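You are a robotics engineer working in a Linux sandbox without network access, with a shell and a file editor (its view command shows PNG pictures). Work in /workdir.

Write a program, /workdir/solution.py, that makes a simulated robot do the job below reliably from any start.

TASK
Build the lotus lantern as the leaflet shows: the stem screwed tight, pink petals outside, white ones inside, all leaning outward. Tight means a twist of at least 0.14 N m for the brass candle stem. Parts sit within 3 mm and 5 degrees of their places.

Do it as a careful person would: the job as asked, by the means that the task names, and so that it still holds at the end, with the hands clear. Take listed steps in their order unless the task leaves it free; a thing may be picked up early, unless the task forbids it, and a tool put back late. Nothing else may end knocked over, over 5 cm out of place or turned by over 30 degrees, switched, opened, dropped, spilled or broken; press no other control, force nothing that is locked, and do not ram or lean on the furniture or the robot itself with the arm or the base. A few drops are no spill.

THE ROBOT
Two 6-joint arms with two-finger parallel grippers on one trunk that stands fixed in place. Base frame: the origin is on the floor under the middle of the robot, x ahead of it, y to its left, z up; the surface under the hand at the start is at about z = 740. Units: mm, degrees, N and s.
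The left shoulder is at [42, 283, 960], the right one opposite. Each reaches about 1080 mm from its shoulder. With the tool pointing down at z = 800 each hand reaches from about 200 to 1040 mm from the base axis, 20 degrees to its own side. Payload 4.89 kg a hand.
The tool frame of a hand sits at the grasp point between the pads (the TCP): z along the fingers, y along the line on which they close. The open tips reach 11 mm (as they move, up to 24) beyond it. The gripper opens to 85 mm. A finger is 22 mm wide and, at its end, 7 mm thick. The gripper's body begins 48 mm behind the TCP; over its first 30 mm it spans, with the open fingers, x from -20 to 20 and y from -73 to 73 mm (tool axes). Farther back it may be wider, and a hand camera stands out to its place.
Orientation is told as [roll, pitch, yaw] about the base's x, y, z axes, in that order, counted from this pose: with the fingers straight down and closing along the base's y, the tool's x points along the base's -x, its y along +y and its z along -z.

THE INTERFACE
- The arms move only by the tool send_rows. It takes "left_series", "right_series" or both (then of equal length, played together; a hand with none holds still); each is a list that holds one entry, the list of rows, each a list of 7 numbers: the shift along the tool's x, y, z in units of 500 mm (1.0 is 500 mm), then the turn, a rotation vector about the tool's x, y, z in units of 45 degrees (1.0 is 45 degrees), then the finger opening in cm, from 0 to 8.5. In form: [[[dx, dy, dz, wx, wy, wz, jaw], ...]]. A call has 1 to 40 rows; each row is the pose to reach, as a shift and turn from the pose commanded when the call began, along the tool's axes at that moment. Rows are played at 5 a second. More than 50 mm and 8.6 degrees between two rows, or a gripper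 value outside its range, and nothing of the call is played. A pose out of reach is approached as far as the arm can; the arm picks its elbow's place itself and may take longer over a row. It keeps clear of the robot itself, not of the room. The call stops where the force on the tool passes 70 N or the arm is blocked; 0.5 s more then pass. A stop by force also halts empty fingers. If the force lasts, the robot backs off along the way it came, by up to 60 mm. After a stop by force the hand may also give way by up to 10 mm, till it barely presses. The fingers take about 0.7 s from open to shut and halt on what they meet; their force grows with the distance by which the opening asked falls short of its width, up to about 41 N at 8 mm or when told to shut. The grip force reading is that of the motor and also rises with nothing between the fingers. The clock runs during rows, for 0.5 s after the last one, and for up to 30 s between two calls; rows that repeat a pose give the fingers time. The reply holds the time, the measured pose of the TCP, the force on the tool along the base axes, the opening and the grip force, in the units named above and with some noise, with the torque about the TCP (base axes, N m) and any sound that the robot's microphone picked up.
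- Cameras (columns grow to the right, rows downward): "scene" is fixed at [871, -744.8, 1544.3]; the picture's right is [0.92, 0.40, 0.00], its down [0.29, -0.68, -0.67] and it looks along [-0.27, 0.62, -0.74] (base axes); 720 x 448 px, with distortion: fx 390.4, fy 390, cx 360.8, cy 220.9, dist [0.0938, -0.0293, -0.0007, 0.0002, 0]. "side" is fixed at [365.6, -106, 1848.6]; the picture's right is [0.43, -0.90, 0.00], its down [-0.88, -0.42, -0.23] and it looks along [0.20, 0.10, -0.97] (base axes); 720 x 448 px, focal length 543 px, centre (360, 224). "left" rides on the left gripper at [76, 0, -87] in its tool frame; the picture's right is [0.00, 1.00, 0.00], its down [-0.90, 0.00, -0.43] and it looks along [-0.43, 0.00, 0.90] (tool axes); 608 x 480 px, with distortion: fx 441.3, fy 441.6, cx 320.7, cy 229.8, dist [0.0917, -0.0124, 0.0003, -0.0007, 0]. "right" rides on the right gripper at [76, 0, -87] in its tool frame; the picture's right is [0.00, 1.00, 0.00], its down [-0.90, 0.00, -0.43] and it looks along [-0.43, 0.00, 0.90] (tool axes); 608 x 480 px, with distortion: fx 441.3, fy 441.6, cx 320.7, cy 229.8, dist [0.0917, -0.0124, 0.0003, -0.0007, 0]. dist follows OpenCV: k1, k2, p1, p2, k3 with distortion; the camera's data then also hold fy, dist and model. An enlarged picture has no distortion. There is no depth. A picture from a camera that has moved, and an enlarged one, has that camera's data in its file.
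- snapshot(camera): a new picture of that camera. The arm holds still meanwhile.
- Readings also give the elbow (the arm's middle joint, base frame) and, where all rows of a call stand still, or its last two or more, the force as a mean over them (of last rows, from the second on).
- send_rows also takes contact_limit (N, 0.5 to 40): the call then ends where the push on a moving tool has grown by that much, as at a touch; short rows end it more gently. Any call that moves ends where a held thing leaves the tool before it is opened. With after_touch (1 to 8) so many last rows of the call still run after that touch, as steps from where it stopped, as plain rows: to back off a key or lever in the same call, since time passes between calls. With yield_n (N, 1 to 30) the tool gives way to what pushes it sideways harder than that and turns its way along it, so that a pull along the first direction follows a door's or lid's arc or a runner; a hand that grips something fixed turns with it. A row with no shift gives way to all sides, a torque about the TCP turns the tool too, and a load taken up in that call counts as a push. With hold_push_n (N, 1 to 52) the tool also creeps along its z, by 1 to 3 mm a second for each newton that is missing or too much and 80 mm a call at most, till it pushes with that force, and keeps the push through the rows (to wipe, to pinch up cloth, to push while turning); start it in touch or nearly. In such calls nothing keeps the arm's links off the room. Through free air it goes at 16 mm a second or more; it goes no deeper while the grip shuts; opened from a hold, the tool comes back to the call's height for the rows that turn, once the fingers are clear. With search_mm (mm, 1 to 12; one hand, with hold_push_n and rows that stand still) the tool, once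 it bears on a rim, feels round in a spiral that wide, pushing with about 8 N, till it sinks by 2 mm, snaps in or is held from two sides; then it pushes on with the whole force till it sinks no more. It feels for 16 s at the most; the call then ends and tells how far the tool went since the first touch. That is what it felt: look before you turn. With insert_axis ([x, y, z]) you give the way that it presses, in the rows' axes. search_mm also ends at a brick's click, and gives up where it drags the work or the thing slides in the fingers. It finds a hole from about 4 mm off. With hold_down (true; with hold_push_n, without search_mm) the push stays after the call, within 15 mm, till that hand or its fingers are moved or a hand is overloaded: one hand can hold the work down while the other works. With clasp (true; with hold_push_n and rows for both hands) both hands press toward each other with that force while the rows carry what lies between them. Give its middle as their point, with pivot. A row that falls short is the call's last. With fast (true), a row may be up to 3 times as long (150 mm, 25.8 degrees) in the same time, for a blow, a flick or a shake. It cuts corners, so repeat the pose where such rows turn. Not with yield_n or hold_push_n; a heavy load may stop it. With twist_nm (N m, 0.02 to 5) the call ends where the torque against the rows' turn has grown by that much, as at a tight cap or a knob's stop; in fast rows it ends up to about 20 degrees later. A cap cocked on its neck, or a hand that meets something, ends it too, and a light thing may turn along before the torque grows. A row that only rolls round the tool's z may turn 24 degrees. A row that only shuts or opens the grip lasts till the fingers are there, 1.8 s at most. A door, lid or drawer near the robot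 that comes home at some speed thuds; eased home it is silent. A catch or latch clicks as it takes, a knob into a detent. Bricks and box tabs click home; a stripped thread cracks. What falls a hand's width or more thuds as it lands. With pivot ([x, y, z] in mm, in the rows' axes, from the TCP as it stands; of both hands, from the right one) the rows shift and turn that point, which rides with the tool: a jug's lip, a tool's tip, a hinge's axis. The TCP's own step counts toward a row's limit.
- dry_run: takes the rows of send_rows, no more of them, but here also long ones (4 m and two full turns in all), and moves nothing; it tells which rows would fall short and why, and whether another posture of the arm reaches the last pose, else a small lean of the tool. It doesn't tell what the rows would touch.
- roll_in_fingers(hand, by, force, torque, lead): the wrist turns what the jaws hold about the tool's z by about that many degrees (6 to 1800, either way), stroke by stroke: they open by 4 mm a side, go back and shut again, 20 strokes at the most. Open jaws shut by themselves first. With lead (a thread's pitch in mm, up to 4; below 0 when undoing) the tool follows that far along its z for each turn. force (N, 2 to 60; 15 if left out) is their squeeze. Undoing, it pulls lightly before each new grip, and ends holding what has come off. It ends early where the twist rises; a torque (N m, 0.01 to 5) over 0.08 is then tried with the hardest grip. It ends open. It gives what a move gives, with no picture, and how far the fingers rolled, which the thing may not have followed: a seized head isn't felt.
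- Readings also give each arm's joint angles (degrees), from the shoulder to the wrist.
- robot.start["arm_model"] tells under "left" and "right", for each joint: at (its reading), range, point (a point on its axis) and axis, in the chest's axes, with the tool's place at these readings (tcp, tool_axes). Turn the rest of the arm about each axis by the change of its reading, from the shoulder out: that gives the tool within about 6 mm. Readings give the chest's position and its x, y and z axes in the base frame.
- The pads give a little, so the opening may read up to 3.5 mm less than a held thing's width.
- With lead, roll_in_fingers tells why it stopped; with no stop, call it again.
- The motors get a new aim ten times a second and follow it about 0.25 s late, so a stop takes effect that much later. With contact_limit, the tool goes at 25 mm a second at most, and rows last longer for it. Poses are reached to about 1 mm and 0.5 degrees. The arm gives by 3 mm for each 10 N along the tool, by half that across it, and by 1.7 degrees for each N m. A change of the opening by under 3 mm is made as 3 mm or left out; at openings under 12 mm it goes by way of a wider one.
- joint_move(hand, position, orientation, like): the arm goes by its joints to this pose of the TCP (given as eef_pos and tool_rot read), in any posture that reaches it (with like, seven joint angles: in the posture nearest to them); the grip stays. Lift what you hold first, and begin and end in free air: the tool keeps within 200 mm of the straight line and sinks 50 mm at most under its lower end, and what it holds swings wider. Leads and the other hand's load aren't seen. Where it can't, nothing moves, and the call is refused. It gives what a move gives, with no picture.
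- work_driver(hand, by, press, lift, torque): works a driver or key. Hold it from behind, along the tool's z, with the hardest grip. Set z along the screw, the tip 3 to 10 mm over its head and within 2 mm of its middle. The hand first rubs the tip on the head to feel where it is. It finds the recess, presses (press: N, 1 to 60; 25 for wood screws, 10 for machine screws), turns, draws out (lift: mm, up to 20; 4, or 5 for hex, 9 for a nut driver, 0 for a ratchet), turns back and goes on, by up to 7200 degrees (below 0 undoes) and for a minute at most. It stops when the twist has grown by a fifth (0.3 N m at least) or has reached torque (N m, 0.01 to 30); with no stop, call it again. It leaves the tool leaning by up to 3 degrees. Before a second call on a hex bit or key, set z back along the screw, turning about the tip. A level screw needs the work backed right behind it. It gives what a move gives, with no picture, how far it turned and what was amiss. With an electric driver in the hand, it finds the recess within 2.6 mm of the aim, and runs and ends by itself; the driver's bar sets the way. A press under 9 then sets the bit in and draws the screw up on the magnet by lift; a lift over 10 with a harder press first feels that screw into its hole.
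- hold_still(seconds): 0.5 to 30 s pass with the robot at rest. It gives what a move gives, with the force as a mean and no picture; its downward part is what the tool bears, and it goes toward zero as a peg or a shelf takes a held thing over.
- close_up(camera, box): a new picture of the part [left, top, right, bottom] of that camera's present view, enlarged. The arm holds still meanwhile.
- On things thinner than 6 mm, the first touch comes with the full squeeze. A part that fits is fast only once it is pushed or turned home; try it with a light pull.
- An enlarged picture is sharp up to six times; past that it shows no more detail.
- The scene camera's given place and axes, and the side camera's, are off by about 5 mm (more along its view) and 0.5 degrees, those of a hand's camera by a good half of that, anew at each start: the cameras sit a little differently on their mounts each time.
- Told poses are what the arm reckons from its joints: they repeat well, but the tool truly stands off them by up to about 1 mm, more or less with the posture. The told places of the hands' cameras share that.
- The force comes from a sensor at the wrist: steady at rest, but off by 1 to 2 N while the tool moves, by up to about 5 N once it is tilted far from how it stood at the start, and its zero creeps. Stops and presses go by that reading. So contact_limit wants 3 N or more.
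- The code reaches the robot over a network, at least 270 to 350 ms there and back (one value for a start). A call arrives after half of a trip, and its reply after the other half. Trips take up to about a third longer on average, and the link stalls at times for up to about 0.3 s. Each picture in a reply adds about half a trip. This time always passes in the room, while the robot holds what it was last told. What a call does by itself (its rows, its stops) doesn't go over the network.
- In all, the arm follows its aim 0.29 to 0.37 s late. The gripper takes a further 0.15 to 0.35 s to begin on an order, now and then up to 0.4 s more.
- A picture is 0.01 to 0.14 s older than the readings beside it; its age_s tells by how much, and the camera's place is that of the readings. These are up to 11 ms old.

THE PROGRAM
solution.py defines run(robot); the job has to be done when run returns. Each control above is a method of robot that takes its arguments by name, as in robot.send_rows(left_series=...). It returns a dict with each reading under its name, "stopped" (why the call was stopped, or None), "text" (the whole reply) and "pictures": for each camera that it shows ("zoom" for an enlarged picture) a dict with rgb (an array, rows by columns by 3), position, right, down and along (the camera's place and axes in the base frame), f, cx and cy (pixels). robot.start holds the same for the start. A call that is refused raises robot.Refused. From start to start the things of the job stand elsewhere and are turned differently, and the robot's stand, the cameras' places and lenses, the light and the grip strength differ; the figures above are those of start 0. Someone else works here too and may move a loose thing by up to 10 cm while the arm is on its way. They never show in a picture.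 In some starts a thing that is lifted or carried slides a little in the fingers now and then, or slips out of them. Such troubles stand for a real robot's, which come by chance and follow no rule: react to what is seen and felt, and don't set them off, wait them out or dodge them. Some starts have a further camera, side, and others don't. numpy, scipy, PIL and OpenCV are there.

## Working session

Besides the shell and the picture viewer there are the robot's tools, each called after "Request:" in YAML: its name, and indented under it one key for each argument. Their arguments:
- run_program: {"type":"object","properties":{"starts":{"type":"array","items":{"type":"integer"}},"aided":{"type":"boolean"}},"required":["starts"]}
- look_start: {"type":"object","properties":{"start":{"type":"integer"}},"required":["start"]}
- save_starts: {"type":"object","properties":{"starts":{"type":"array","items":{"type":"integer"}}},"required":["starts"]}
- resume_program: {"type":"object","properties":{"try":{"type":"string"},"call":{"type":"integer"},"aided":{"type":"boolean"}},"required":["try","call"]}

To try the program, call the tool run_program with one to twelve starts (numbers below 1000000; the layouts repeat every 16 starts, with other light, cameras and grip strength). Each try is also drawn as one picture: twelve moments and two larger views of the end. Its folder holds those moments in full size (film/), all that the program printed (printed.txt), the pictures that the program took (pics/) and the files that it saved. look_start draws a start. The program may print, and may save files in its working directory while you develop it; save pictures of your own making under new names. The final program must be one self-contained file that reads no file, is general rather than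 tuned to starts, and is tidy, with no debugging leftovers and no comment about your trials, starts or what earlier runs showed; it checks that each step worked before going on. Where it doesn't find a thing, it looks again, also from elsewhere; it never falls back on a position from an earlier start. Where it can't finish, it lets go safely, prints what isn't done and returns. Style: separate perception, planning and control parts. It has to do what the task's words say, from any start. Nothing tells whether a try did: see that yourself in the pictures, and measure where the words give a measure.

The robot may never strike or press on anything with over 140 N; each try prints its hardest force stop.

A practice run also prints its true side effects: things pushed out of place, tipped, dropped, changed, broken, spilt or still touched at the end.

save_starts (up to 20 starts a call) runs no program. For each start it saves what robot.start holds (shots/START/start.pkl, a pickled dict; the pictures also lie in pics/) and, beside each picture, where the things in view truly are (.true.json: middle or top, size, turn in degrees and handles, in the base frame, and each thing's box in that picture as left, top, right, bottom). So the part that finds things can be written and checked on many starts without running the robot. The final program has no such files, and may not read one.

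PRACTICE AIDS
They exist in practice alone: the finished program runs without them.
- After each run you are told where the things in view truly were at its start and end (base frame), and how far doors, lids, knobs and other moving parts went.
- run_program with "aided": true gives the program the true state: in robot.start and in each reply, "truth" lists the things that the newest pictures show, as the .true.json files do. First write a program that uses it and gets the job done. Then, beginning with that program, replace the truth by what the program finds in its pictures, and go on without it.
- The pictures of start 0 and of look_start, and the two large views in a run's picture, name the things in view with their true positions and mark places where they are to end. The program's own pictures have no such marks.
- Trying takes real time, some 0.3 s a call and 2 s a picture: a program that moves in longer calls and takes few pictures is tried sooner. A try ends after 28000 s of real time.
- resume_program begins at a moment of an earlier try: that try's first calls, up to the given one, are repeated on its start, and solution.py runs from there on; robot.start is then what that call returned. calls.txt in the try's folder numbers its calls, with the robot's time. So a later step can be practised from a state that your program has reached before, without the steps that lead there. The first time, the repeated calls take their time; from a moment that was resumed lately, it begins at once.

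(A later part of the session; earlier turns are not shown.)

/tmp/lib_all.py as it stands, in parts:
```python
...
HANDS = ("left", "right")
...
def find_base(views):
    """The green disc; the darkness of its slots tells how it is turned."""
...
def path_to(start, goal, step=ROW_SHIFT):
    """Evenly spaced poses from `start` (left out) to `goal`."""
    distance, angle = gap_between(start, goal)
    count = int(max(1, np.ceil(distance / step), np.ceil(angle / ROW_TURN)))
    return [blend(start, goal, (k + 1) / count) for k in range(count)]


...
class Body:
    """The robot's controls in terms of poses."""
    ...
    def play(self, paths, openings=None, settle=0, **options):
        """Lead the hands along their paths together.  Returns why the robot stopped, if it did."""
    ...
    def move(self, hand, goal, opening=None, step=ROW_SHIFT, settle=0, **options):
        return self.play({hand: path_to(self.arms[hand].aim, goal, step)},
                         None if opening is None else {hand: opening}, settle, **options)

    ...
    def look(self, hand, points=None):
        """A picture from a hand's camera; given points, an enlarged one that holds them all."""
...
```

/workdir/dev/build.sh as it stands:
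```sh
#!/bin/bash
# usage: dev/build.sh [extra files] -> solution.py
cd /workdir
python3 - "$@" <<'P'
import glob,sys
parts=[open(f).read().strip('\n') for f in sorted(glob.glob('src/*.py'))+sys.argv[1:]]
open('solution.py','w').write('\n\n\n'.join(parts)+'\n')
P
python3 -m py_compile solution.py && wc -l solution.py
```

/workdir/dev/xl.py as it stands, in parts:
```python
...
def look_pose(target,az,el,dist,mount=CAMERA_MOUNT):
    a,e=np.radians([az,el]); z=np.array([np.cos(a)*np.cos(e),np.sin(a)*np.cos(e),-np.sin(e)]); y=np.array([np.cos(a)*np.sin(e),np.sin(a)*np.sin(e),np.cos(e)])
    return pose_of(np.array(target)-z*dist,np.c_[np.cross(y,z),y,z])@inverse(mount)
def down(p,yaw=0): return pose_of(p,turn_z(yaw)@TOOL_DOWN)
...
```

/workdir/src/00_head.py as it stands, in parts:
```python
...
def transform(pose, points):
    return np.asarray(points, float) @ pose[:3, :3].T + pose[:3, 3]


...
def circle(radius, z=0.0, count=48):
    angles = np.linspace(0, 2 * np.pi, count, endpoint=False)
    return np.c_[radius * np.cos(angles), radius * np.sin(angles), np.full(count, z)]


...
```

View /workdir/v/find_0.png

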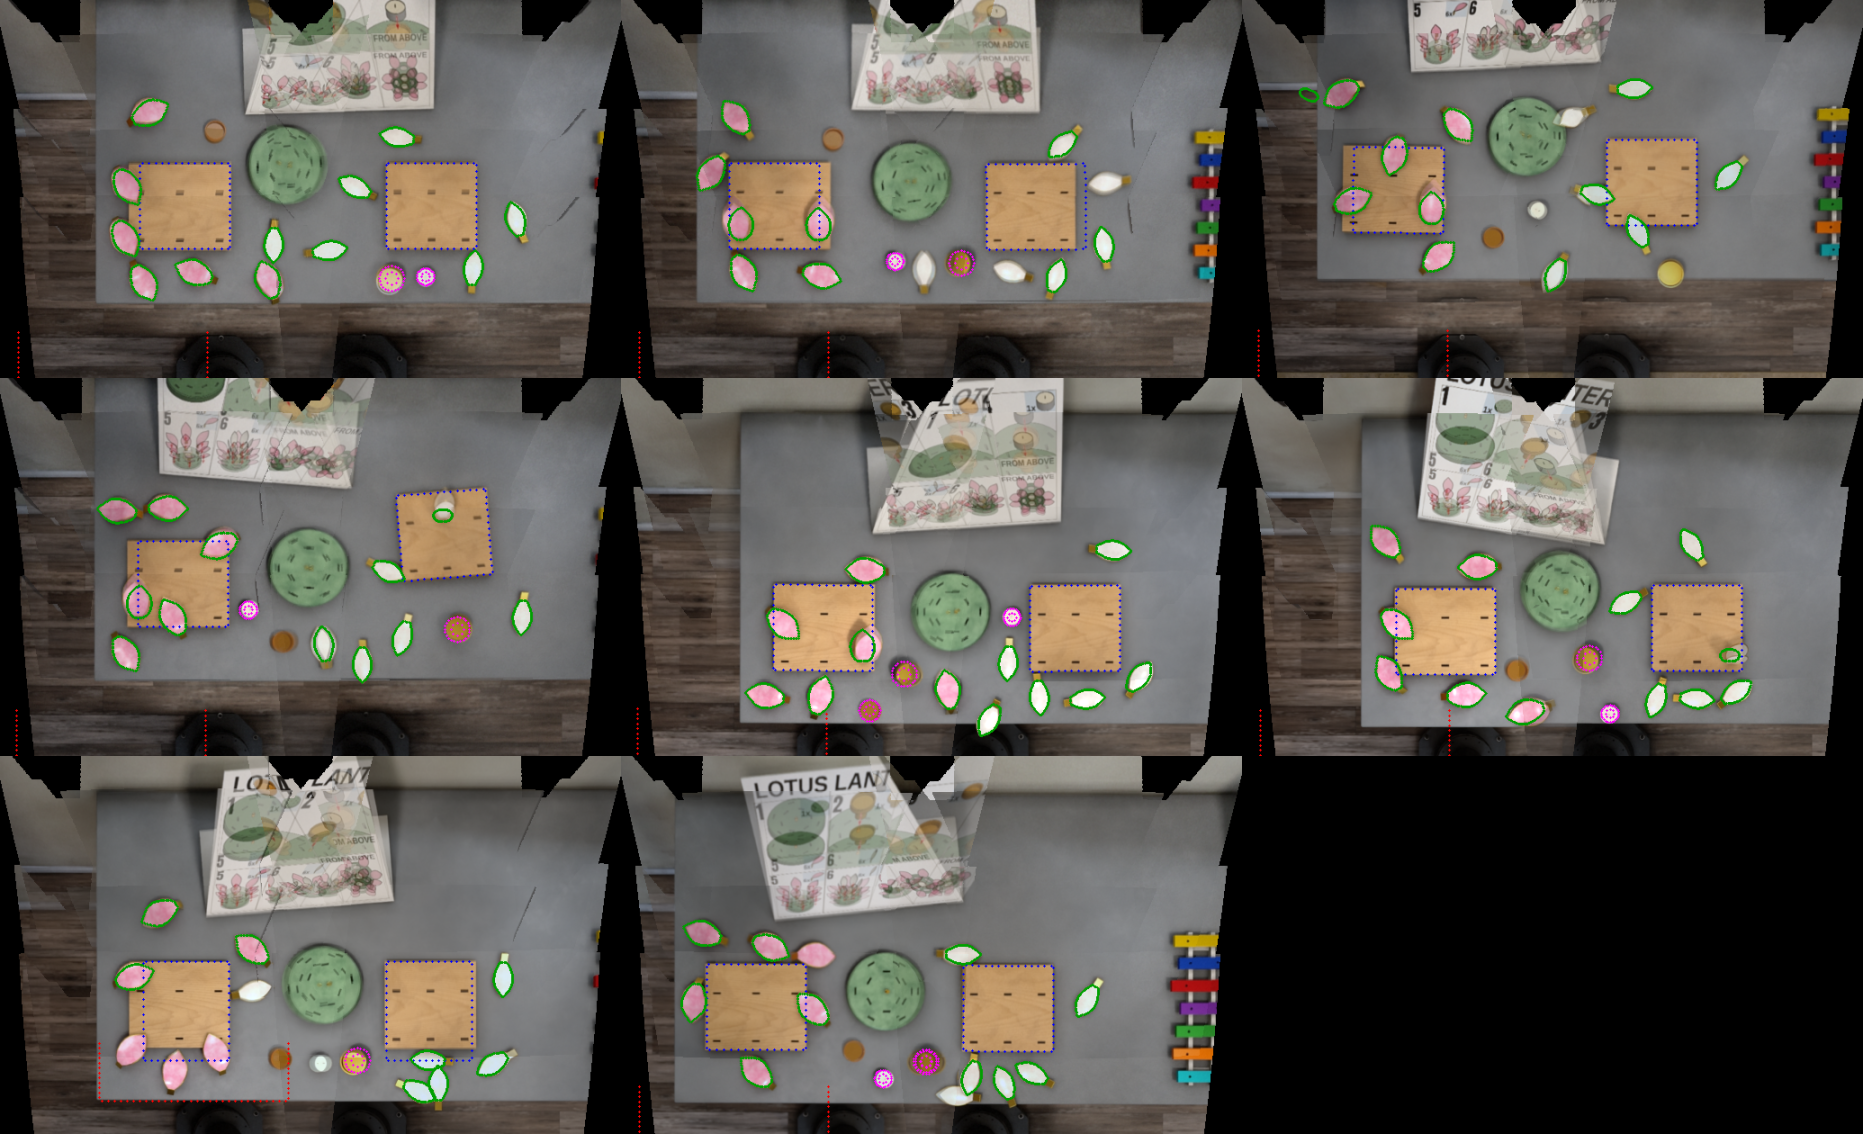

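View /workdir/start0/pics/000_scene.png

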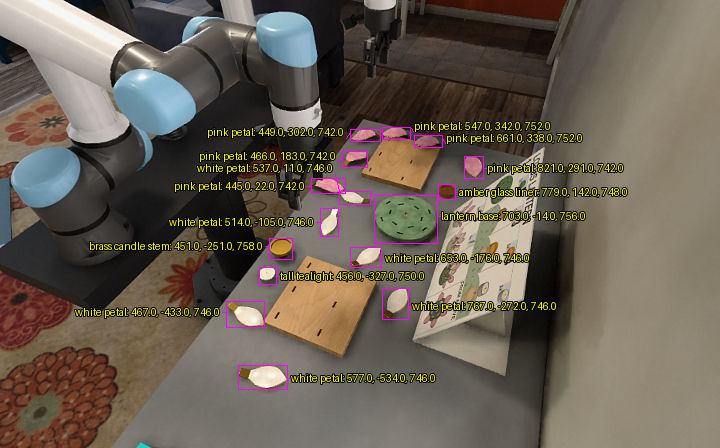

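```bash
cd /workdir; cat > dev/x7.py <<'E'
def camera_pose(eye,tilt):
    return look_pose(np.array(eye),0,90-tilt,0)
def run(robot):
    b=Body(robot); views=[]
    for x,t in ((680,22),(540,12),(400,7)):
        b.play({h:path_to(b.arms[h].aim,camera_pose([x,y,1280],t)) for h,y in (('left',230),('right',-330))},settle=2)
        views+=[b.look(h) for h in HANDS]
    base=find_base(views)
    b.play({'left':path_to(b.arms['left'].aim,down([480,400,1050])),'right':path_to(b.arms['right'].aim,down([480,-450,1050]))})
    cal=[]
    for h in HANDS:
        home=b.arms[h].aim
        for az,el,d in ((0,64.5,280),(70,80,240),(-70,55,240)):
            b.move(h,look_pose(base[:3,3],az,el,d),settle=2)
            cal.append(b.look(h,transform(base,circle(88))))
        if h=='left': b.move(h,home)
    keep=('rgb','hand','tool','opening','pose','focal','centre','distortion','size')
    pickle.dump([[{k:v.__dict__[k] for k in keep} for v in vs] for vs in (views,cal)]+[base,robot.start['truth']],open('survey.pkl','wb'))
E
dev/build.sh dev/xl.py dev/x7.py; ls runs/010* runs/013*
```

```text
1201 solution.py
runs/010_start0:
calls.txt
film
film.png
in0.pkl
in0.png
in1.pkl
in1.png
liner_done.pkl
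liner_done.png
liner_held.pkl
liner_held.png
liner_in.pkl
liner_in.png
out0.pkl
out0.png
out1.pkl
out1.png
out2.pkl
out2.png
out3.pkl
out3.png
out4.pkl
out4.png
out5.pkl
out5.png
pics
pink_hand.png
pink_table.png
printed.txt
solution.py
tea_done.pkl
tea_done.png
tea_held.pkl
tea_held.png
tea_in.pkl
tea_in.png

runs/013_start0:
calib.pkl
calls.txt
film
film.png
pics
printed.txt
solution.py
stem_over.pkl
stem_over.png

runs/013_start3:
calib.pkl
calls.txt
film
film.png
p0.png
pics
pink_free.png
printed.txt
solution.py
```

Request:
run_program:
  starts: [32,33,34,35,36,37,38,39]
  aided: true

```text
start 32: the program ran to its end; ended at 41 s after 23 calls; force stops 0; side effects: none; picture: runs/014_start32/film.png
truly, at the start (base frame, mm): lantern base middle [703.0, -14.0, 756.0], turned 96.0 degrees; amber glass liner middle [779.0, 142.0, 748.0], turned 57.0 degrees; tall tealight middle [456.0, -327.0, 750.0], turned -15.0 degrees; pink petal middle [661.0, 338.0, 752.0], turned 120.0 degrees; pink petal middle [821.0, 291.0, 742.0], turned -153.0 degrees; pink petal middle [445.0, 22.0, 742.0], turned -72.0 degrees; pink petal middle [466.0, 183.0, 742.0], turned -22.0 degrees; pink petal middle [449.0, 302.0, 742.0], turned 119.0 degrees; pink petal middle [547.0, 342.0, 752.0], turned 118.0 degrees; white petal middle [537.0, 11.0, 746.0], turned -92.0 degrees; white petal middle [467.0, -433.0, 746.0], turned 84.0 degrees; white petal middle [577.0, -534.0, 746.0], turned 105.0 degrees; white petal middle [767.0, -272.0, 746.0], turned 170.0 degrees; white petal middle [514.0, -105.0, 746.0], turned 7.0 degrees; white petal middle [653.0, -176.0, 746.0], turned 152.0 degrees; brass candle stem middle [451.0, -251.0, 758.0], turned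 -130.0 degrees
truly, at the end (base frame, mm): lantern base middle [703.0, -14.0, 756.0], turned 96.0 degrees; amber glass liner middle [779.0, 142.0, 748.0], turned 57.0 degrees; tall tealight middle [456.0, -327.0, 750.0], turned -15.0 degrees; pink petal middle [661.0, 338.0, 752.0], turned 120.0 degrees; pink petal middle [821.0, 291.0, 742.0], turned -153.0 degrees; pink petal middle [445.0, 22.0, 742.0], turned -72.0 degrees; pink petal middle [466.0, 183.0, 742.0], turned -22.0 degrees; pink petal middle [449.0, 302.0, 742.0], turned 119.0 degrees; pink petal middle [547.0, 342.0, 752.0], turned 118.0 degrees; white petal middle [537.0, 11.0, 746.0], turned -92.0 degrees; white petal middle [467.0, -433.0, 746.0], turned 84.0 degrees; white petal middle [577.0, -534.0, 746.0], turned 105.0 degrees; white petal middle [767.0, -272.0, 746.0], turned 170.0 degrees; white petal middle [514.0, -105.0, 746.0], turned 7.0 degrees; white petal middle [653.0, -176.0, 746.0], turned 152.0 degrees; brass candle stem middle [451.0, -251.0, 758.0], turned -130.0 degrees

start 33: the program ran to its end; ended at 40 s after 23 calls; force stops 0; side effects: none; picture: runs/014_start33/film.png
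truly, at the start (base frame, mm): lantern base middle [667.0, -20.0, 756.0], turned 39.0 degrees; amber glass liner middle [760.0, 152.0, 748.0], turned -31.0 degrees; tall tealight middle [490.0, 14.0, 750.0], turned 20.0 degrees; pink petal middle [571.0, 356.0, 781.0], turned -90.0 degrees; pink petal middle [459.0, 183.0, 742.0], turned 166.0 degrees; pink petal middle [571.0, 184.0, 781.0], turned -90.0 degrees; pink petal middle [688.0, 420.0, 742.0], turned 54.0 degrees; pink petal middle [468.0, 352.0, 742.0], turned 117.0 degrees; pink petal middle [805.0, 365.0, 742.0], turned -53.0 degrees; white petal middle [666.0, -466.0, 746.0], turned -174.0 degrees; white petal middle [465.0, -248.0, 746.0], turned 162.0 degrees; white petal middle [520.0, -455.0, 746.0], turned 98.0 degrees; white petal middle [451.0, -344.0, 746.0], turned 71.0 degrees; white petal middle [467.0, -49.0, 746.0], turned 90.0 degrees; white petal middle [756.0, -366.0, 746.0], turned -136.0 degrees; brass candle stem middle [487.0, -133.0, 758.0], turned 154.0 degrees
truly, at the end (base frame, mm): lantern base middle [667.0, -20.0, 756.0], turned 39.0 degrees; amber glass liner middle [760.0, 152.0, 748.0], turned -31.0 degrees; tall tealight middle [490.0, 14.0, 750.0], turned 20.0 degrees; pink petal middle [571.0, 356.0, 781.0], turned -90.0 degrees; pink petal middle [459.0, 183.0, 742.0], turned 166.0 degrees; pink petal middle [571.0, 184.0, 781.0], turned -90.0 degrees; pink petal middle [688.0, 420.0, 742.0], turned 54.0 degrees; pink petal middle [468.0, 352.0, 742.0], turned 117.0 degrees; pink petal middle [805.0, 365.0, 742.0], turned -53.0 degrees; white petal middle [666.0, -466.0, 746.0], turned -174.0 degrees; white petal middle [465.0, -248.0, 746.0], turned 162.0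 degrees; white petal middle [520.0, -455.0, 746.0], turned 98.0 degrees; white petal middle [451.0, -344.0, 746.0], turned 71.0 degrees; white petal middle [467.0, -49.0, 746.0], turned 90.0 degrees; white petal middle [756.0, -366.0, 746.0], turned -136.0 degrees; brass candle stem middle [487.0, -133.0, 758.0], turned 154.0 degrees

start 34: the program ran to its end; ended at 44 s after 23 calls; force stops 0; side effects: none; picture: runs/014_start34/film.png
truly, at the start (base frame, mm): lantern base middle [764.0, -13.0, 756.0], turned -89.0 degrees; amber glass liner middle [543.0, 60.0, 748.0], turned 171.0 degrees; tall tealight middle [601.0, -38.0, 750.0], turned 111.0 degrees; pink petal middle [623.0, 377.0, 752.0], turned -157.0 degrees; pink petal middle [727.0, 279.0, 752.0], turned 75.0 degrees; pink petal middle [607.0, 198.0, 781.0], turned -91.0 degrees; pink petal middle [864.0, 396.0, 742.0], turned 30.0 degrees; pink petal middle [498.0, 186.0, 742.0], turned -138.0 degrees; pink petal middle [796.0, 142.0, 742.0], turned 130.0 degrees; white petal middle [873.0, -243.0, 746.0], turned 2.0 degrees; white petal middle [547.0, -261.0, 754.0], turned 113.0 degrees; white petal middle [464.0, -80.0, 745.0], turned -116.0 degrees; white petal middle [811.0, -121.0, 755.0], turned -154.0 degrees; white petal middle [638.0, -161.0, 752.0], turned -17.0 degrees; white petal middle [684.0, -467.0, 746.0], turned -134.0 degrees; brass candle stem middle [461.0, -332.0, 758.0], turned -156.0 degrees
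truly, at the end (base frame, mm): lantern base middle [764.0, -13.0, 756.0], turned -89.0 degrees; amber glass liner middle [543.0, 60.0, 748.0], turned 171.0 degrees; tall tealight middle [601.0, -38.0, 750.0], turned 111.0 degrees; pink petal middle [623.0, 377.0, 752.0], turned -157.0 degrees; pink petal middle [727.0, 279.0, 752.0], turned 75.0 degrees; pink petal middle [607.0, 198.0, 781.0], turned -91.0 degrees; pink petal middle [864.0, 396.0, 742.0], turned 30.0 degrees; pink petal middle [498.0, 186.0, 742.0], turned -138.0 degrees; pink petal middle [796.0, 142.0, 742.0], turned 130.0 degrees; white petal middle [873.0, -243.0, 746.0], turned 2.0 degrees; white petal middle [547.0, -261.0, 754.0], turned 113.0 degrees; white petal middle [464.0, -80.0, 745.0], turned -116.0 degrees; white petal middle [811.0, -121.0, 755.0], turned -154.0 degrees; white petal middle [638.0, -161.0, 752.0], turned -17.0 degrees; white petal middle [684.0, -467.0, 746.0], turned -134.0 degrees; brass candle stem middle [461.0, -332.0, 758.0], turned -156.0 degrees

start 35: the program ran to its end; ended at 41 s after 23 calls; force stops 0; side effects: none; picture: runs/014_start35/film.png
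truly, at the start (base frame, mm): lantern base middle [647.0, -65.0, 756.0], turned -90.0 degrees; amber glass liner middle [484.0, -10.0, 748.0], turned 127.0 degrees; tall tealight middle [555.0, 64.0, 750.0], turned -69.0 degrees; pink petal middle [571.0, 306.0, 781.0], turned -90.0 degrees; pink petal middle [463.0, 338.0, 742.0], turned 123.0 degrees; pink petal middle [536.0, 230.0, 752.0], turned -62.0 degrees; pink petal middle [774.0, 349.0, 742.0], turned -7.0 degrees; pink petal middle [781.0, 249.0, 742.0], turned 180.0 degrees; pink petal middle [699.0, 125.0, 752.0], turned 28.0 degrees; white petal middle [472.0, -100.0, 746.0], turned 97.0 degrees; white petal middle [440.0, -181.0, 746.0], turned -92.0 degrees; white petal middle [544.0, -539.0, 746.0], turned -94.0 degrees; white petal middle [498.0, -272.0, 746.0], turned -107.0 degrees; white petal middle [762.0, -362.0, 792.0], turned -86.0 degrees; white petal middle [643.0, -232.0, 751.0], turned -27.0 degrees; brass candle stem middle [510.0, -393.0, 758.0], turned 23.0 degrees
truly, at the end (base frame, mm): lantern base middle [647.0, -65.0, 756.0], turned -90.0 degrees; amber glass liner middle [484.0, -10.0, 748.0], turned 127.0 degrees; tall tealight middle [555.0, 64.0, 750.0], turned -69.0 degrees; pink petal middle [571.0, 306.0, 781.0], turned -90.0 degrees; pink petal middle [463.0, 338.0, 742.0], turned 123.0 degrees; pink petal middle [536.0, 230.0, 752.0], turned -62.0 degrees; pink petal middle [774.0, 349.0, 742.0], turned -7.0 degrees; pink petal middle [781.0, 249.0, 742.0], turned 180.0 degrees; pink petal middle [699.0, 125.0, 752.0], turned 28.0 degrees; white petal middle [472.0, -100.0, 746.0], turned 97.0 degrees; white petal middle [440.0, -181.0, 746.0], turned -92.0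 degrees; white petal middle [544.0, -539.0, 746.0], turned -94.0 degrees; white petal middle [498.0, -272.0, 746.0], turned -107.0 degrees; white petal middle [762.0, -362.0, 792.0], turned -86.0 degrees; white petal middle [643.0, -232.0, 751.0], turned -27.0 degrees; brass candle stem middle [510.0, -393.0, 758.0], turned 23.0 degrees

start 36: the program ran to its end; ended at 42 s after 23 calls; force stops 0; side effects: none; picture: runs/014_start36/film.png
truly, at the start (base frame, mm): lantern base middle [547.0, -115.0, 756.0], turned -90.0 degrees; amber glass liner middle [328.0, 65.0, 748.0], turned 98.0 degrees; tall tealight middle [536.0, -250.0, 750.0], turned 5.0 degrees; pink petal middle [356.0, 178.0, 742.0], turned -106.0 degrees; pink petal middle [640.0, 72.0, 742.0], turned -3.0 degrees; pink petal middle [471.0, 84.0, 781.0], turned -90.0 degrees; pink petal middle [523.0, 262.0, 753.0], turned 138.0 degrees; pink petal middle [359.0, 294.0, 742.0], turned -10.0 degrees; pink petal middle [370.0, -108.0, 742.0], turned -81.0 degrees; white petal middle [397.0, -535.0, 746.0], turned 54.0 degrees; white petal middle [351.0, -412.0, 746.0], turned 8.0 degrees; white petal middle [311.0, -196.0, 745.0], turned -118.0 degrees; white petal middle [443.0, -241.0, 746.0], turned -94.0 degrees; white petal middle [686.0, -467.0, 746.0], turned -4.0 degrees; white petal middle [365.0, -309.0, 746.0], turned -85.0 degrees; brass candle stem middle [410.0, -11.0, 758.0], turned 100.0 degrees
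truly, at the end (base frame, mm): lantern base middle [547.0, -115.0, 756.0], turned -90.0 degrees; amber glass liner middle [328.0, 65.0, 748.0], turned 98.0 degrees; tall tealight middle [536.0, -250.0, 750.0], turned 5.0 degrees; pink petal middle [356.0, 178.0, 742.0], turned -106.0 degrees; pink petal middle [640.0, 72.0, 742.0], turned -3.0 degrees; pink petal middle [471.0, 84.0, 781.0], turned -90.0 degrees; pink petal middle [523.0, 262.0, 753.0], turned 138.0 degrees; pink petal middle [359.0, 294.0, 742.0], turned -10.0 degrees; pink petal middle [370.0, -108.0, 742.0], turned -81.0 degrees; white petal middle [397.0, -535.0, 746.0], turned 54.0 degrees; white petal middle [351.0, -412.0, 746.0], turned 8.0 degrees; white petal middle [311.0, -196.0, 745.0], turned -118.0 degrees; white petal middle [443.0, -241.0, 746.0], turned -94.0 degrees; white petal middle [686.0, -467.0, 746.0], turned -4.0 degrees; white petal middle [365.0, -309.0, 746.0], turned -85.0 degrees; brass candle stem middle [410.0, -11.0, 758.0], turned 100.0 degrees

start 37: the program ran to its end; ended at 42 s after 23 calls; force stops 0; side effects: none; picture: runs/014_start37/film.png
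truly, at the start (base frame, mm): lantern base middle [596.0, -88.0, 756.0], turned -90.0 degrees; amber glass liner middle [425.0, 10.0, 748.0], turned -35.0 degrees; tall tealight middle [321.0, -198.0, 750.0], turned -9.0 degrees; pink petal middle [656.0, 91.0, 742.0], turned 3.0 degrees; pink petal middle [417.0, 289.0, 744.0], turned -54.0 degrees; pink petal middle [709.0, 300.0, 742.0], turned -49.0 degrees; pink petal middle [531.0, 279.0, 752.0], turned 138.0 degrees; pink petal middle [332.0, -23.0, 742.0], turned 15.0 degrees; pink petal middle [371.0, 128.0, 742.0], turned -175.0 degrees; white petal middle [572.0, -238.0, 746.0], turned -151.0 degrees; white petal middle [357.0, -301.0, 746.0], turned -109.0 degrees; white petal middle [450.0, -464.0, 792.0], turned -90.0 degrees; white petal middle [692.0, -382.0, 746.0], turned 120.0 degrees; white petal middle [365.0, -477.0, 746.0], turned 35.0 degrees; white petal middle [353.0, -384.0, 746.0], turned -4.0 degrees; brass candle stem middle [443.0, -152.0, 758.0], turned 41.0 degrees
truly, at the end (base frame, mm): lantern base middle [596.0, -88.0, 756.0], turned -90.0 degrees; amber glass liner middle [425.0, 10.0, 748.0], turned -35.0 degrees; tall tealight middle [321.0, -198.0, 750.0], turned -9.0 degrees; pink petal middle [656.0, 91.0, 742.0], turned 3.0 degrees; pink petal middle [417.0, 289.0, 744.0], turned -54.0 degrees; pink petal middle [709.0, 300.0, 742.0], turned -49.0 degrees; pink petal middle [531.0, 279.0, 752.0], turned 138.0 degrees; pink petal middle [332.0, -23.0, 742.0], turned 15.0 degrees; pink petal middle [371.0, 128.0, 742.0], turned -175.0 degrees; white petal middle [572.0, -238.0, 746.0], turned -151.0 degrees; white petal middle [357.0, -301.0, 746.0], turned -109.0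 degrees; white petal middle [450.0, -464.0, 792.0], turned -90.0 degrees; white petal middle [692.0, -382.0, 746.0], turned 120.0 degrees; white petal middle [365.0, -477.0, 746.0], turned 35.0 degrees; white petal middle [353.0, -384.0, 746.0], turned -4.0 degrees; brass candle stem middle [443.0, -152.0, 758.0], turned 41.0 degrees

start 38: the program ran to its end; ended at 43 s after 23 calls; force stops 0; side effects: none; picture: runs/014_start38/film.png
truly, at the start (base frame, mm): lantern base middle [556.0, -104.0, 756.0], turned 99.0 degrees; amber glass liner middle [392.0, -7.0, 748.0], turned 107.0 degrees; tall tealight middle [383.0, -97.0, 750.0], turned 8.0 degrees; pink petal middle [573.0, 324.0, 752.0], turned -161.0 degrees; pink petal middle [410.0, 327.0, 752.0], turned -133.0 degrees; pink petal middle [402.0, 138.0, 752.0], turned -69.0 degrees; pink petal middle [360.0, 231.0, 742.0], turned -101.0 degrees; pink petal middle [717.0, 259.0, 742.0], turned 26.0 degrees; pink petal middle [632.0, 55.0, 742.0], turned -40.0 degrees; white petal middle [543.0, 57.0, 746.0], turned 13.0 degrees; white petal middle [327.0, -358.0, 746.0], turned 89.0 degrees; white petal middle [578.0, -502.0, 746.0], turned -93.0 degrees; white petal middle [321.0, -308.0, 746.0], turned -25.0 degrees; white petal middle [384.0, -489.0, 746.0], turned -148.0 degrees; white petal middle [389.0, -343.0, 746.0], turned 177.0 degrees; brass candle stem middle [387.0, -178.0, 758.0], turned 80.0 degrees
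truly, at the end (base frame, mm): lantern base middle [556.0, -104.0, 756.0], turned 99.0 degrees; amber glass liner middle [392.0, -7.0, 748.0], turned 107.0 degrees; tall tealight middle [383.0, -97.0, 750.0], turned 8.0 degrees; pink petal middle [573.0, 324.0, 752.0], turned -161.0 degrees; pink petal middle [410.0, 327.0, 752.0], turned -133.0 degrees; pink petal middle [402.0, 138.0, 752.0], turned -69.0 degrees; pink petal middle [360.0, 231.0, 742.0], turned -101.0 degrees; pink petal middle [717.0, 259.0, 742.0], turned 26.0 degrees; pink petal middle [632.0, 55.0, 742.0], turned -40.0 degrees; white petal middle [543.0, 57.0, 746.0], turned 13.0 degrees; white petal middle [327.0, -358.0, 746.0], turned 89.0 degrees; white petal middle [578.0, -502.0, 746.0], turned -93.0 degrees; white petal middle [321.0, -308.0, 746.0], turned -25.0 degrees; white petal middle [384.0, -489.0, 746.0], turned -148.0 degrees; white petal middle [389.0, -343.0, 746.0], turned 177.0 degrees; brass candle stem middle [387.0, -178.0, 758.0], turned 80.0 degrees

start 39: the program ran to its end; ended at 43 s after 23 calls; force stops 0; side effects: none; picture: runs/014_start39/film.png
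truly, at the start (base frame, mm): lantern base middle [547.0, 35.0, 756.0], turned -90.0 degrees; amber glass liner middle [415.0, 103.0, 748.0], turned 93.0 degrees; tall tealight middle [354.0, 37.0, 750.0], turned -100.0 degrees; pink petal middle [527.0, 457.0, 742.0], turned 79.0 degrees; pink petal middle [365.0, 317.0, 742.0], turned -43.0 degrees; pink petal middle [506.0, 192.0, 752.0], turned -44.0 degrees; pink petal middle [674.0, 434.0, 742.0], turned -19.0 degrees; pink petal middle [649.0, 295.0, 742.0], turned 157.0 degrees; pink petal middle [627.0, 193.0, 742.0], turned -179.0 degrees; white petal middle [537.0, -420.0, 746.0], turned -122.0 degrees; white petal middle [316.0, -133.0, 746.0], turned 176.0 degrees; white petal middle [364.0, -155.0, 746.0], turned -102.0 degrees; white petal middle [363.0, -298.0, 746.0], turned 153.0 degrees; white petal middle [338.0, -233.0, 746.0], turned 113.0 degrees; white petal middle [632.0, -128.0, 746.0], turned -1.0 degrees; brass candle stem middle [392.0, -58.0, 758.0], turned -6.0 degrees
truly, at the end (base frame, mm): lantern base middle [547.0, 35.0, 756.0], turned -90.0 degrees; amber glass liner middle [415.0, 103.0, 748.0], turned 93.0 degrees; tall tealight middle [354.0, 37.0, 750.0], turned -100.0 degrees; pink petal middle [527.0, 457.0, 742.0], turned 79.0 degrees; pink petal middle [365.0, 317.0, 742.0], turned -43.0 degrees; pink petal middle [506.0, 192.0, 752.0], turned -44.0 degrees; pink petal middle [674.0, 434.0, 742.0], turned -19.0 degrees; pink petal middle [649.0, 295.0, 742.0], turned 157.0 degrees; pink petal middle [627.0, 193.0, 742.0], turned -179.0 degrees; white petal middle [537.0, -420.0, 746.0], turned -122.0 degrees; white petal middle [316.0, -133.0, 746.0], turned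 176.0 degrees; white petal middle [364.0, -155.0, 746.0], turned -102.0 degrees; white petal middle [363.0, -298.0, 746.0], turned 153.0 degrees; white petal middle [338.0, -233.0, 746.0], turned 113.0 degrees; white petal middle [632.0, -128.0, 746.0], turned -1.0 degrees; brass candle stem middle [392.0, -58.0, 758.0], turned -6.0 degrees
```

Request:
run_program:
  starts: [40,41,42,43,44,45,46,47]
  aided: true

```text
start 40: the program ran to its end; ended at 41 s after 23 calls; force stops 0; side effects: none; picture: runs/015_start40/film.png
truly, at the start (base frame, mm): lantern base middle [717.0, 26.0, 756.0], turned 7.0 degrees; amber glass liner middle [563.0, 93.0, 748.0], turned -153.0 degrees; tall tealight middle [524.0, -8.0, 750.0], turned 98.0 degrees; pink petal middle [581.0, 294.0, 752.0], turned -68.0 degrees; pink petal middle [482.0, 275.0, 742.0], turned -169.0 degrees; pink petal middle [865.0, 257.0, 742.0], turned -178.0 degrees; pink petal middle [904.0, 358.0, 742.0], turned -88.0 degrees; pink petal middle [726.0, 270.0, 781.0], turned -90.0 degrees; pink petal middle [530.0, 180.0, 742.0], turned 0.0 degrees; white petal middle [462.0, -182.0, 746.0], turned -128.0 degrees; white petal middle [515.0, -216.0, 750.0], turned -55.0 degrees; white petal middle [636.0, -113.0, 746.0], turned -152.0 degrees; white petal middle [610.0, -483.0, 746.0], turned 119.0 degrees; white petal middle [486.0, -369.0, 746.0], turned 7.0 degrees; white petal middle [808.0, -112.0, 746.0], turned 97.0 degrees; brass candle stem middle [531.0, -87.0, 758.0], turned -100.0 degrees
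truly, at the end (base frame, mm): lantern base middle [717.0, 26.0, 756.0], turned 7.0 degrees; amber glass liner middle [563.0, 93.0, 748.0], turned -153.0 degrees; tall tealight middle [524.0, -8.0, 750.0], turned 98.0 degrees; pink petal middle [581.0, 294.0, 752.0], turned -68.0 degrees; pink petal middle [482.0, 275.0, 742.0], turned -169.0 degrees; pink petal middle [865.0, 257.0, 742.0], turned -178.0 degrees; pink petal middle [904.0, 358.0, 742.0], turned -88.0 degrees; pink petal middle [726.0, 270.0, 781.0], turned -90.0 degrees; pink petal middle [530.0, 180.0, 742.0], turned 0.0 degrees; white petal middle [462.0, -182.0, 746.0], turned -128.0 degrees; white petal middle [515.0, -216.0, 750.0], turned -55.0 degrees; white petal middle [636.0, -113.0, 746.0], turned -152.0 degrees; white petal middle [610.0, -483.0, 746.0], turned 119.0 degrees; white petal middle [486.0, -369.0, 746.0], turned 7.0 degrees; white petal middle [808.0, -112.0, 746.0], turned 97.0 degrees; brass candle stem middle [531.0, -87.0, 758.0], turned -100.0 degrees

start 41: the program ran to its end; ended at 41 s after 23 calls; force stops 0; side effects: none; picture: runs/015_start41/film.png
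truly, at the start (base frame, mm): lantern base middle [638.0, -85.0, 756.0], turned 178.0 degrees; amber glass liner middle [496.0, -106.0, 748.0], turned 131.0 degrees; tall tealight middle [501.0, 112.0, 750.0], turned 45.0 degrees; pink petal middle [513.0, 289.0, 742.0], turned 122.0 degrees; pink petal middle [615.0, 156.0, 781.0], turned -93.0 degrees; pink petal middle [611.0, 70.0, 781.0], turned -93.0 degrees; pink petal middle [819.0, 46.0, 742.0], turned -129.0 degrees; pink petal middle [647.0, 238.0, 753.0], turned 156.0 degrees; pink petal middle [491.0, 23.0, 742.0], turned -156.0 degrees; white petal middle [533.0, -474.0, 752.0], turned 101.0 degrees; white petal middle [896.0, -336.0, 746.0], turned -83.0 degrees; white petal middle [509.0, -398.0, 746.0], turned -154.0 degrees; white petal middle [511.0, -282.0, 746.0], turned -162.0 degrees; white petal middle [578.0, -568.0, 746.0], turned 81.0 degrees; white petal middle [736.0, -226.0, 746.0], turned 78.0 degrees; brass candle stem middle [602.0, -234.0, 758.0], turned -151.0 degrees
truly, at the end (base frame, mm): lantern base middle [638.0, -85.0, 756.0], turned 178.0 degrees; amber glass liner middle [496.0, -106.0, 748.0], turned 131.0 degrees; tall tealight middle [501.0, 112.0, 750.0], turned 45.0 degrees; pink petal middle [513.0, 289.0, 742.0], turned 122.0 degrees; pink petal middle [615.0, 156.0, 781.0], turned -93.0 degrees; pink petal middle [611.0, 70.0, 781.0], turned -93.0 degrees; pink petal middle [819.0, 46.0, 742.0], turned -129.0 degrees; pink petal middle [647.0, 238.0, 753.0], turned 156.0 degrees; pink petal middle [491.0, 23.0, 742.0], turned -156.0 degrees; white petal middle [533.0, -474.0, 752.0], turned 101.0 degrees; white petal middle [896.0, -336.0, 746.0], turned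 -83.0 degrees; white petal middle [509.0, -398.0, 746.0], turned -154.0 degrees; white petal middle [511.0, -282.0, 746.0], turned -162.0 degrees; white petal middle [578.0, -568.0, 746.0], turned 81.0 degrees; white petal middle [736.0, -226.0, 746.0], turned 78.0 degrees; brass candle stem middle [602.0, -234.0, 758.0], turned -151.0 degrees

start 42: the program ran to its end; ended at 42 s after 23 calls; force stops 0; side effects: none; picture: runs/015_start42/film.png
truly, at the start (base frame, mm): lantern base middle [701.0, -135.0, 756.0], turned 91.0 degrees; amber glass liner middle [469.0, 131.0, 748.0], turned 60.0 degrees; tall tealight middle [558.0, -22.0, 750.0], turned 72.0 degrees; pink petal middle [592.0, 306.0, 752.0], turned -161.0 degrees; pink petal middle [469.0, 328.0, 742.0], turned -92.0 degrees; pink petal middle [579.0, 127.0, 752.0], turned -21.0 degrees; pink petal middle [701.0, 333.0, 753.0], turned -174.0 degrees; pink petal middle [771.0, 231.0, 752.0], turned 180.0 degrees; pink petal middle [723.0, 64.0, 742.0], turned 58.0 degrees; white petal middle [468.0, -310.0, 746.0], turned 1.0 degrees; white petal middle [772.0, -516.0, 746.0], turned -53.0 degrees; white petal middle [486.0, -388.0, 752.0], turned 100.0 degrees; white petal middle [775.0, -320.0, 746.0], turned -60.0 degrees; white petal middle [597.0, -555.0, 746.0], turned 16.0 degrees; white petal middle [552.0, -149.0, 746.0], turned 133.0 degrees; brass candle stem middle [433.0, -108.0, 758.0], turned -142.0 degrees
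truly, at the end (base frame, mm): lantern base middle [701.0, -135.0, 756.0], turned 91.0 degrees; amber glass liner middle [469.0, 131.0, 748.0], turned 60.0 degrees; tall tealight middle [558.0, -22.0, 750.0], turned 72.0 degrees; pink petal middle [592.0, 306.0, 752.0], turned -161.0 degrees; pink petal middle [469.0, 328.0, 742.0], turned -92.0 degrees; pink petal middle [579.0, 127.0, 752.0], turned -21.0 degrees; pink petal middle [701.0, 333.0, 753.0], turned -174.0 degrees; pink petal middle [771.0, 231.0, 752.0], turned 180.0 degrees; pink petal middle [723.0, 64.0, 742.0], turned 58.0 degrees; white petal middle [468.0, -310.0, 746.0], turned 1.0 degrees; white petal middle [772.0, -516.0, 746.0], turned -53.0 degrees; white petal middle [486.0, -388.0, 752.0], turned 100.0 degrees; white petal middle [775.0, -320.0, 746.0], turned -60.0 degrees; white petal middle [597.0, -555.0, 746.0], turned 16.0 degrees; white petal middle [552.0, -149.0, 746.0], turned 133.0 degrees; brass candle stem middle [433.0, -108.0, 758.0], turned -142.0 degrees

start 43: the program ran to its end; ended at 42 s after 23 calls; force stops 0; side effects: none; picture: runs/015_start43/film.png
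truly, at the start (base frame, mm): lantern base middle [641.0, 31.0, 756.0], turned -21.0 degrees; amber glass liner middle [479.0, 183.0, 748.0], turned -139.0 degrees; tall tealight middle [438.0, 16.0, 750.0], turned 46.0 degrees; pink petal middle [599.0, 388.0, 752.0], turned 163.0 degrees; pink petal middle [391.0, 235.0, 742.0], turned -151.0 degrees; pink petal middle [597.0, 195.0, 781.0], turned -96.0 degrees; pink petal middle [798.0, 344.0, 742.0], turned -119.0 degrees; pink petal middle [447.0, 341.0, 742.0], turned 20.0 degrees; pink petal middle [727.0, 218.0, 752.0], turned 28.0 degrees; white petal middle [498.0, -148.0, 746.0], turned 139.0 degrees; white petal middle [494.0, -437.0, 746.0], turned 96.0 degrees; white petal middle [393.0, -178.0, 746.0], turned 12.0 degrees; white petal middle [418.0, -313.0, 746.0], turned 96.0 degrees; white petal middle [603.0, -450.0, 746.0], turned 87.0 degrees; white petal middle [605.0, -364.0, 792.0], turned -90.0 degrees; brass candle stem middle [397.0, -67.0, 758.0], turned 67.0 degrees
truly, at the end (base frame, mm): lantern base middle [641.0, 31.0, 756.0], turned -21.0 degrees; amber glass liner middle [479.0, 183.0, 748.0], turned -139.0 degrees; tall tealight middle [438.0, 16.0, 750.0], turned 46.0 degrees; pink petal middle [599.0, 388.0, 752.0], turned 163.0 degrees; pink petal middle [391.0, 235.0, 742.0], turned -151.0 degrees; pink petal middle [597.0, 195.0, 781.0], turned -96.0 degrees; pink petal middle [798.0, 344.0, 742.0], turned -119.0 degrees; pink petal middle [447.0, 341.0, 742.0], turned 20.0 degrees; pink petal middle [727.0, 218.0, 752.0], turned 28.0 degrees; white petal middle [498.0, -148.0, 746.0], turned 139.0 degrees; white petal middle [494.0, -437.0, 746.0], turned 96.0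 degrees; white petal middle [393.0, -178.0, 746.0], turned 12.0 degrees; white petal middle [418.0, -313.0, 746.0], turned 96.0 degrees; white petal middle [603.0, -450.0, 746.0], turned 87.0 degrees; white petal middle [605.0, -364.0, 792.0], turned -90.0 degrees; brass candle stem middle [397.0, -67.0, 758.0], turned 67.0 degrees

start 44: the program ran to its end; ended at 41 s after 23 calls; force stops 0; side effects: none; picture: runs/015_start44/film.png
truly, at the start (base frame, mm): lantern base middle [644.0, -9.0, 756.0], turned -6.0 degrees; amber glass liner middle [477.0, -26.0, 748.0], turned -78.0 degrees; tall tealight middle [508.0, 60.0, 750.0], turned 160.0 degrees; pink petal middle [436.0, 376.0, 742.0], turned 93.0 degrees; pink petal middle [400.0, 198.0, 742.0], turned -133.0 degrees; pink petal middle [738.0, 250.0, 742.0], turned -86.0 degrees; pink petal middle [632.0, 370.0, 742.0], turned -51.0 degrees; pink petal middle [629.0, 276.0, 752.0], turned 97.0 degrees; pink petal middle [644.0, 140.0, 752.0], turned 95.0 degrees; white petal middle [517.0, -463.0, 753.0], turned 168.0 degrees; white petal middle [428.0, -370.0, 746.0], turned -1.0 degrees; white petal middle [375.0, -377.0, 746.0], turned 0.0 degrees; white petal middle [777.0, -308.0, 746.0], turned 93.0 degrees; white petal middle [493.0, -120.0, 746.0], turned -161.0 degrees; white petal middle [590.0, -167.0, 746.0], turned 113.0 degrees; brass candle stem middle [413.0, -187.0, 758.0], turned 31.0 degrees
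truly, at the end (base frame, mm): lantern base middle [644.0, -9.0, 756.0], turned -6.0 degrees; amber glass liner middle [477.0, -26.0, 748.0], turned -78.0 degrees; tall tealight middle [508.0, 60.0, 750.0], turned 160.0 degrees; pink petal middle [436.0, 376.0, 742.0], turned 93.0 degrees; pink petal middle [400.0, 198.0, 742.0], turned -133.0 degrees; pink petal middle [738.0, 250.0, 742.0], turned -86.0 degrees; pink petal middle [632.0, 370.0, 742.0], turned -51.0 degrees; pink petal middle [629.0, 276.0, 752.0], turned 97.0 degrees; pink petal middle [644.0, 140.0, 752.0], turned 95.0 degrees; white petal middle [517.0, -463.0, 753.0], turned 168.0 degrees; white petal middle [428.0, -370.0, 746.0], turned -1.0 degrees; white petal middle [375.0, -377.0, 746.0], turned 0.0 degrees; white petal middle [777.0, -308.0, 746.0], turned 93.0 degrees; white petal middle [493.0, -120.0, 746.0], turned -161.0 degrees; white petal middle [590.0, -167.0, 746.0], turned 113.0 degrees; brass candle stem middle [413.0, -187.0, 758.0], turned 31.0 degrees

start 45: the program ran to its end; ended at 42 s after 23 calls; force stops 0; side effects: none; picture: runs/015_start45/film.png
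truly, at the start (base frame, mm): lantern base middle [561.0, -10.0, 756.0], turned -163.0 degrees; amber glass liner middle [311.0, 128.0, 748.0], turned -40.0 degrees; tall tealight middle [302.0, -142.0, 750.0], turned 42.0 degrees; pink petal middle [678.0, 337.0, 742.0], turned 47.0 degrees; pink petal middle [421.0, 270.0, 781.0], turned -90.0 degrees; pink petal middle [290.0, 218.0, 742.0], turned -150.0 degrees; pink petal middle [313.0, 314.0, 742.0], turned 157.0 degrees; pink petal middle [570.0, 322.0, 752.0], turned 73.0 degrees; pink petal middle [554.0, 188.0, 752.0], turned 123.0 degrees; white petal middle [415.0, 85.0, 746.0], turned -165.0 degrees; white petal middle [335.0, -298.0, 752.0], turned 72.0 degrees; white petal middle [311.0, -208.0, 746.0], turned 120.0 degrees; white petal middle [324.0, -5.0, 746.0], turned 160.0 degrees; white petal middle [505.0, -290.0, 792.0], turned -90.0 degrees; white petal middle [469.0, -480.0, 746.0], turned -138.0 degrees; brass candle stem middle [396.0, -8.0, 758.0], turned 28.0 degrees
truly, at the end (base frame, mm): lantern base middle [561.0, -10.0, 756.0], turned -163.0 degrees; amber glass liner middle [311.0, 128.0, 748.0], turned -40.0 degrees; tall tealight middle [302.0, -142.0, 750.0], turned 42.0 degrees; pink petal middle [678.0, 337.0, 742.0], turned 47.0 degrees; pink petal middle [421.0, 270.0, 781.0], turned -90.0 degrees; pink petal middle [290.0, 218.0, 742.0], turned -150.0 degrees; pink petal middle [313.0, 314.0, 742.0], turned 157.0 degrees; pink petal middle [570.0, 322.0, 752.0], turned 73.0 degrees; pink petal middle [554.0, 188.0, 752.0], turned 123.0 degrees; white petal middle [415.0, 85.0, 746.0], turned -165.0 degrees; white petal middle [335.0, -298.0, 752.0], turned 72.0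 degrees; white petal middle [311.0, -208.0, 746.0], turned 120.0 degrees; white petal middle [324.0, -5.0, 746.0], turned 160.0 degrees; white petal middle [505.0, -290.0, 792.0], turned -90.0 degrees; white petal middle [469.0, -480.0, 746.0], turned -138.0 degrees; brass candle stem middle [396.0, -8.0, 758.0], turned 28.0 degrees

start 46: the program ran to its end; ended at 40 s after 23 calls; force stops 0; side effects: none; picture: runs/015_start46/film.png
truly, at the start (base frame, mm): lantern base middle [597.0, -15.0, 756.0], turned -90.0 degrees; amber glass liner middle [459.0, 70.0, 748.0], turned -59.0 degrees; tall tealight middle [544.0, 117.0, 750.0], turned 41.0 degrees; pink petal middle [521.0, 356.0, 781.0], turned -90.0 degrees; pink petal middle [409.0, 402.0, 742.0], turned 47.0 degrees; pink petal middle [392.0, 197.0, 742.0], turned 59.0 degrees; pink petal middle [635.0, 416.0, 742.0], turned -111.0 degrees; pink petal middle [683.0, 248.0, 752.0], turned 128.0 degrees; pink petal middle [683.0, 140.0, 742.0], turned 105.0 degrees; white petal middle [386.0, -360.0, 746.0], turned 116.0 degrees; white petal middle [703.0, -141.0, 746.0], turned 171.0 degrees; white petal middle [433.0, -495.0, 746.0], turned -103.0 degrees; white petal middle [402.0, -251.0, 746.0], turned 143.0 degrees; white petal middle [409.0, -155.0, 746.0], turned -155.0 degrees; white petal middle [777.0, -293.0, 746.0], turned 150.0 degrees; brass candle stem middle [412.0, -81.0, 758.0], turned 99.0 degrees
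truly, at the end (base frame, mm): lantern base middle [597.0, -15.0, 756.0], turned -90.0 degrees; amber glass liner middle [459.0, 70.0, 748.0], turned -59.0 degrees; tall tealight middle [544.0, 117.0, 750.0], turned 41.0 degrees; pink petal middle [521.0, 356.0, 781.0], turned -90.0 degrees; pink petal middle [409.0, 402.0, 742.0], turned 47.0 degrees; pink petal middle [392.0, 197.0, 742.0], turned 59.0 degrees; pink petal middle [635.0, 416.0, 742.0], turned -111.0 degrees; pink petal middle [683.0, 248.0, 752.0], turned 128.0 degrees; pink petal middle [683.0, 140.0, 742.0], turned 105.0 degrees; white petal middle [386.0, -360.0, 746.0], turned 116.0 degrees; white petal middle [703.0, -141.0, 746.0], turned 171.0 degrees; white petal middle [433.0, -495.0, 746.0], turned -103.0 degrees; white petal middle [402.0, -251.0, 746.0], turned 143.0 degrees; white petal middle [409.0, -155.0, 746.0], turned -155.0 degrees; white petal middle [777.0, -293.0, 746.0], turned 150.0 degrees; brass candle stem middle [412.0, -81.0, 758.0], turned 99.0 degrees

start 47: the program ran to its end; ended at 42 s after 23 calls; force stops 0; side effects: none; picture: runs/015_start47/film.png
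truly, at the start (base frame, mm): lantern base middle [747.0, -115.0, 756.0], turned -90.0 degrees; amber glass liner middle [557.0, 196.0, 748.0], turned -130.0 degrees; tall tealight middle [539.0, -19.0, 750.0], turned -179.0 degrees; pink petal middle [681.0, 261.0, 752.0], turned 166.0 degrees; pink petal middle [562.0, 302.0, 742.0], turned 11.0 degrees; pink petal middle [635.0, 34.0, 742.0], turned -110.0 degrees; pink petal middle [895.0, 25.0, 742.0], turned 112.0 degrees; pink petal middle [807.0, 240.0, 752.0], turned 97.0 degrees; pink petal middle [745.0, 26.0, 742.0], turned -93.0 degrees; white petal middle [868.0, -141.0, 746.0], turned -57.0 degrees; white petal middle [889.0, -324.0, 746.0], turned 28.0 degrees; white petal middle [636.0, -208.0, 746.0], turned -173.0 degrees; white petal middle [541.0, -282.0, 746.0], turned 50.0 degrees; white petal middle [590.0, -462.0, 752.0], turned 81.0 degrees; white petal middle [773.0, -580.0, 746.0], turned 8.0 degrees; brass candle stem middle [606.0, -112.0, 758.0], turned 101.0 degrees
truly, at the end (base frame, mm): lantern base middle [747.0, -115.0, 756.0], turned -90.0 degrees; amber glass liner middle [557.0, 196.0, 748.0], turned -130.0 degrees; tall tealight middle [539.0, -19.0, 750.0], turned -179.0 degrees; pink petal middle [681.0, 261.0, 752.0], turned 166.0 degrees; pink petal middle [562.0, 302.0, 742.0], turned 11.0 degrees; pink petal middle [635.0, 34.0, 742.0], turned -110.0 degrees; pink petal middle [895.0, 25.0, 742.0], turned 112.0 degrees; pink petal middle [807.0, 240.0, 752.0], turned 97.0 degrees; pink petal middle [745.0, 26.0, 742.0], turned -93.0 degrees; white petal middle [868.0, -141.0, 746.0], turned -57.0 degrees; white petal middle [889.0, -324.0, 746.0], turned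 28.0 degrees; white petal middle [636.0, -208.0, 746.0], turned -173.0 degrees; white petal middle [541.0, -282.0, 746.0], turned 50.0 degrees; white petal middle [590.0, -462.0, 752.0], turned 81.0 degrees; white petal middle [773.0, -580.0, 746.0], turned 8.0 degrees; brass candle stem middle [606.0, -112.0, 758.0], turned 101.0 degrees
```

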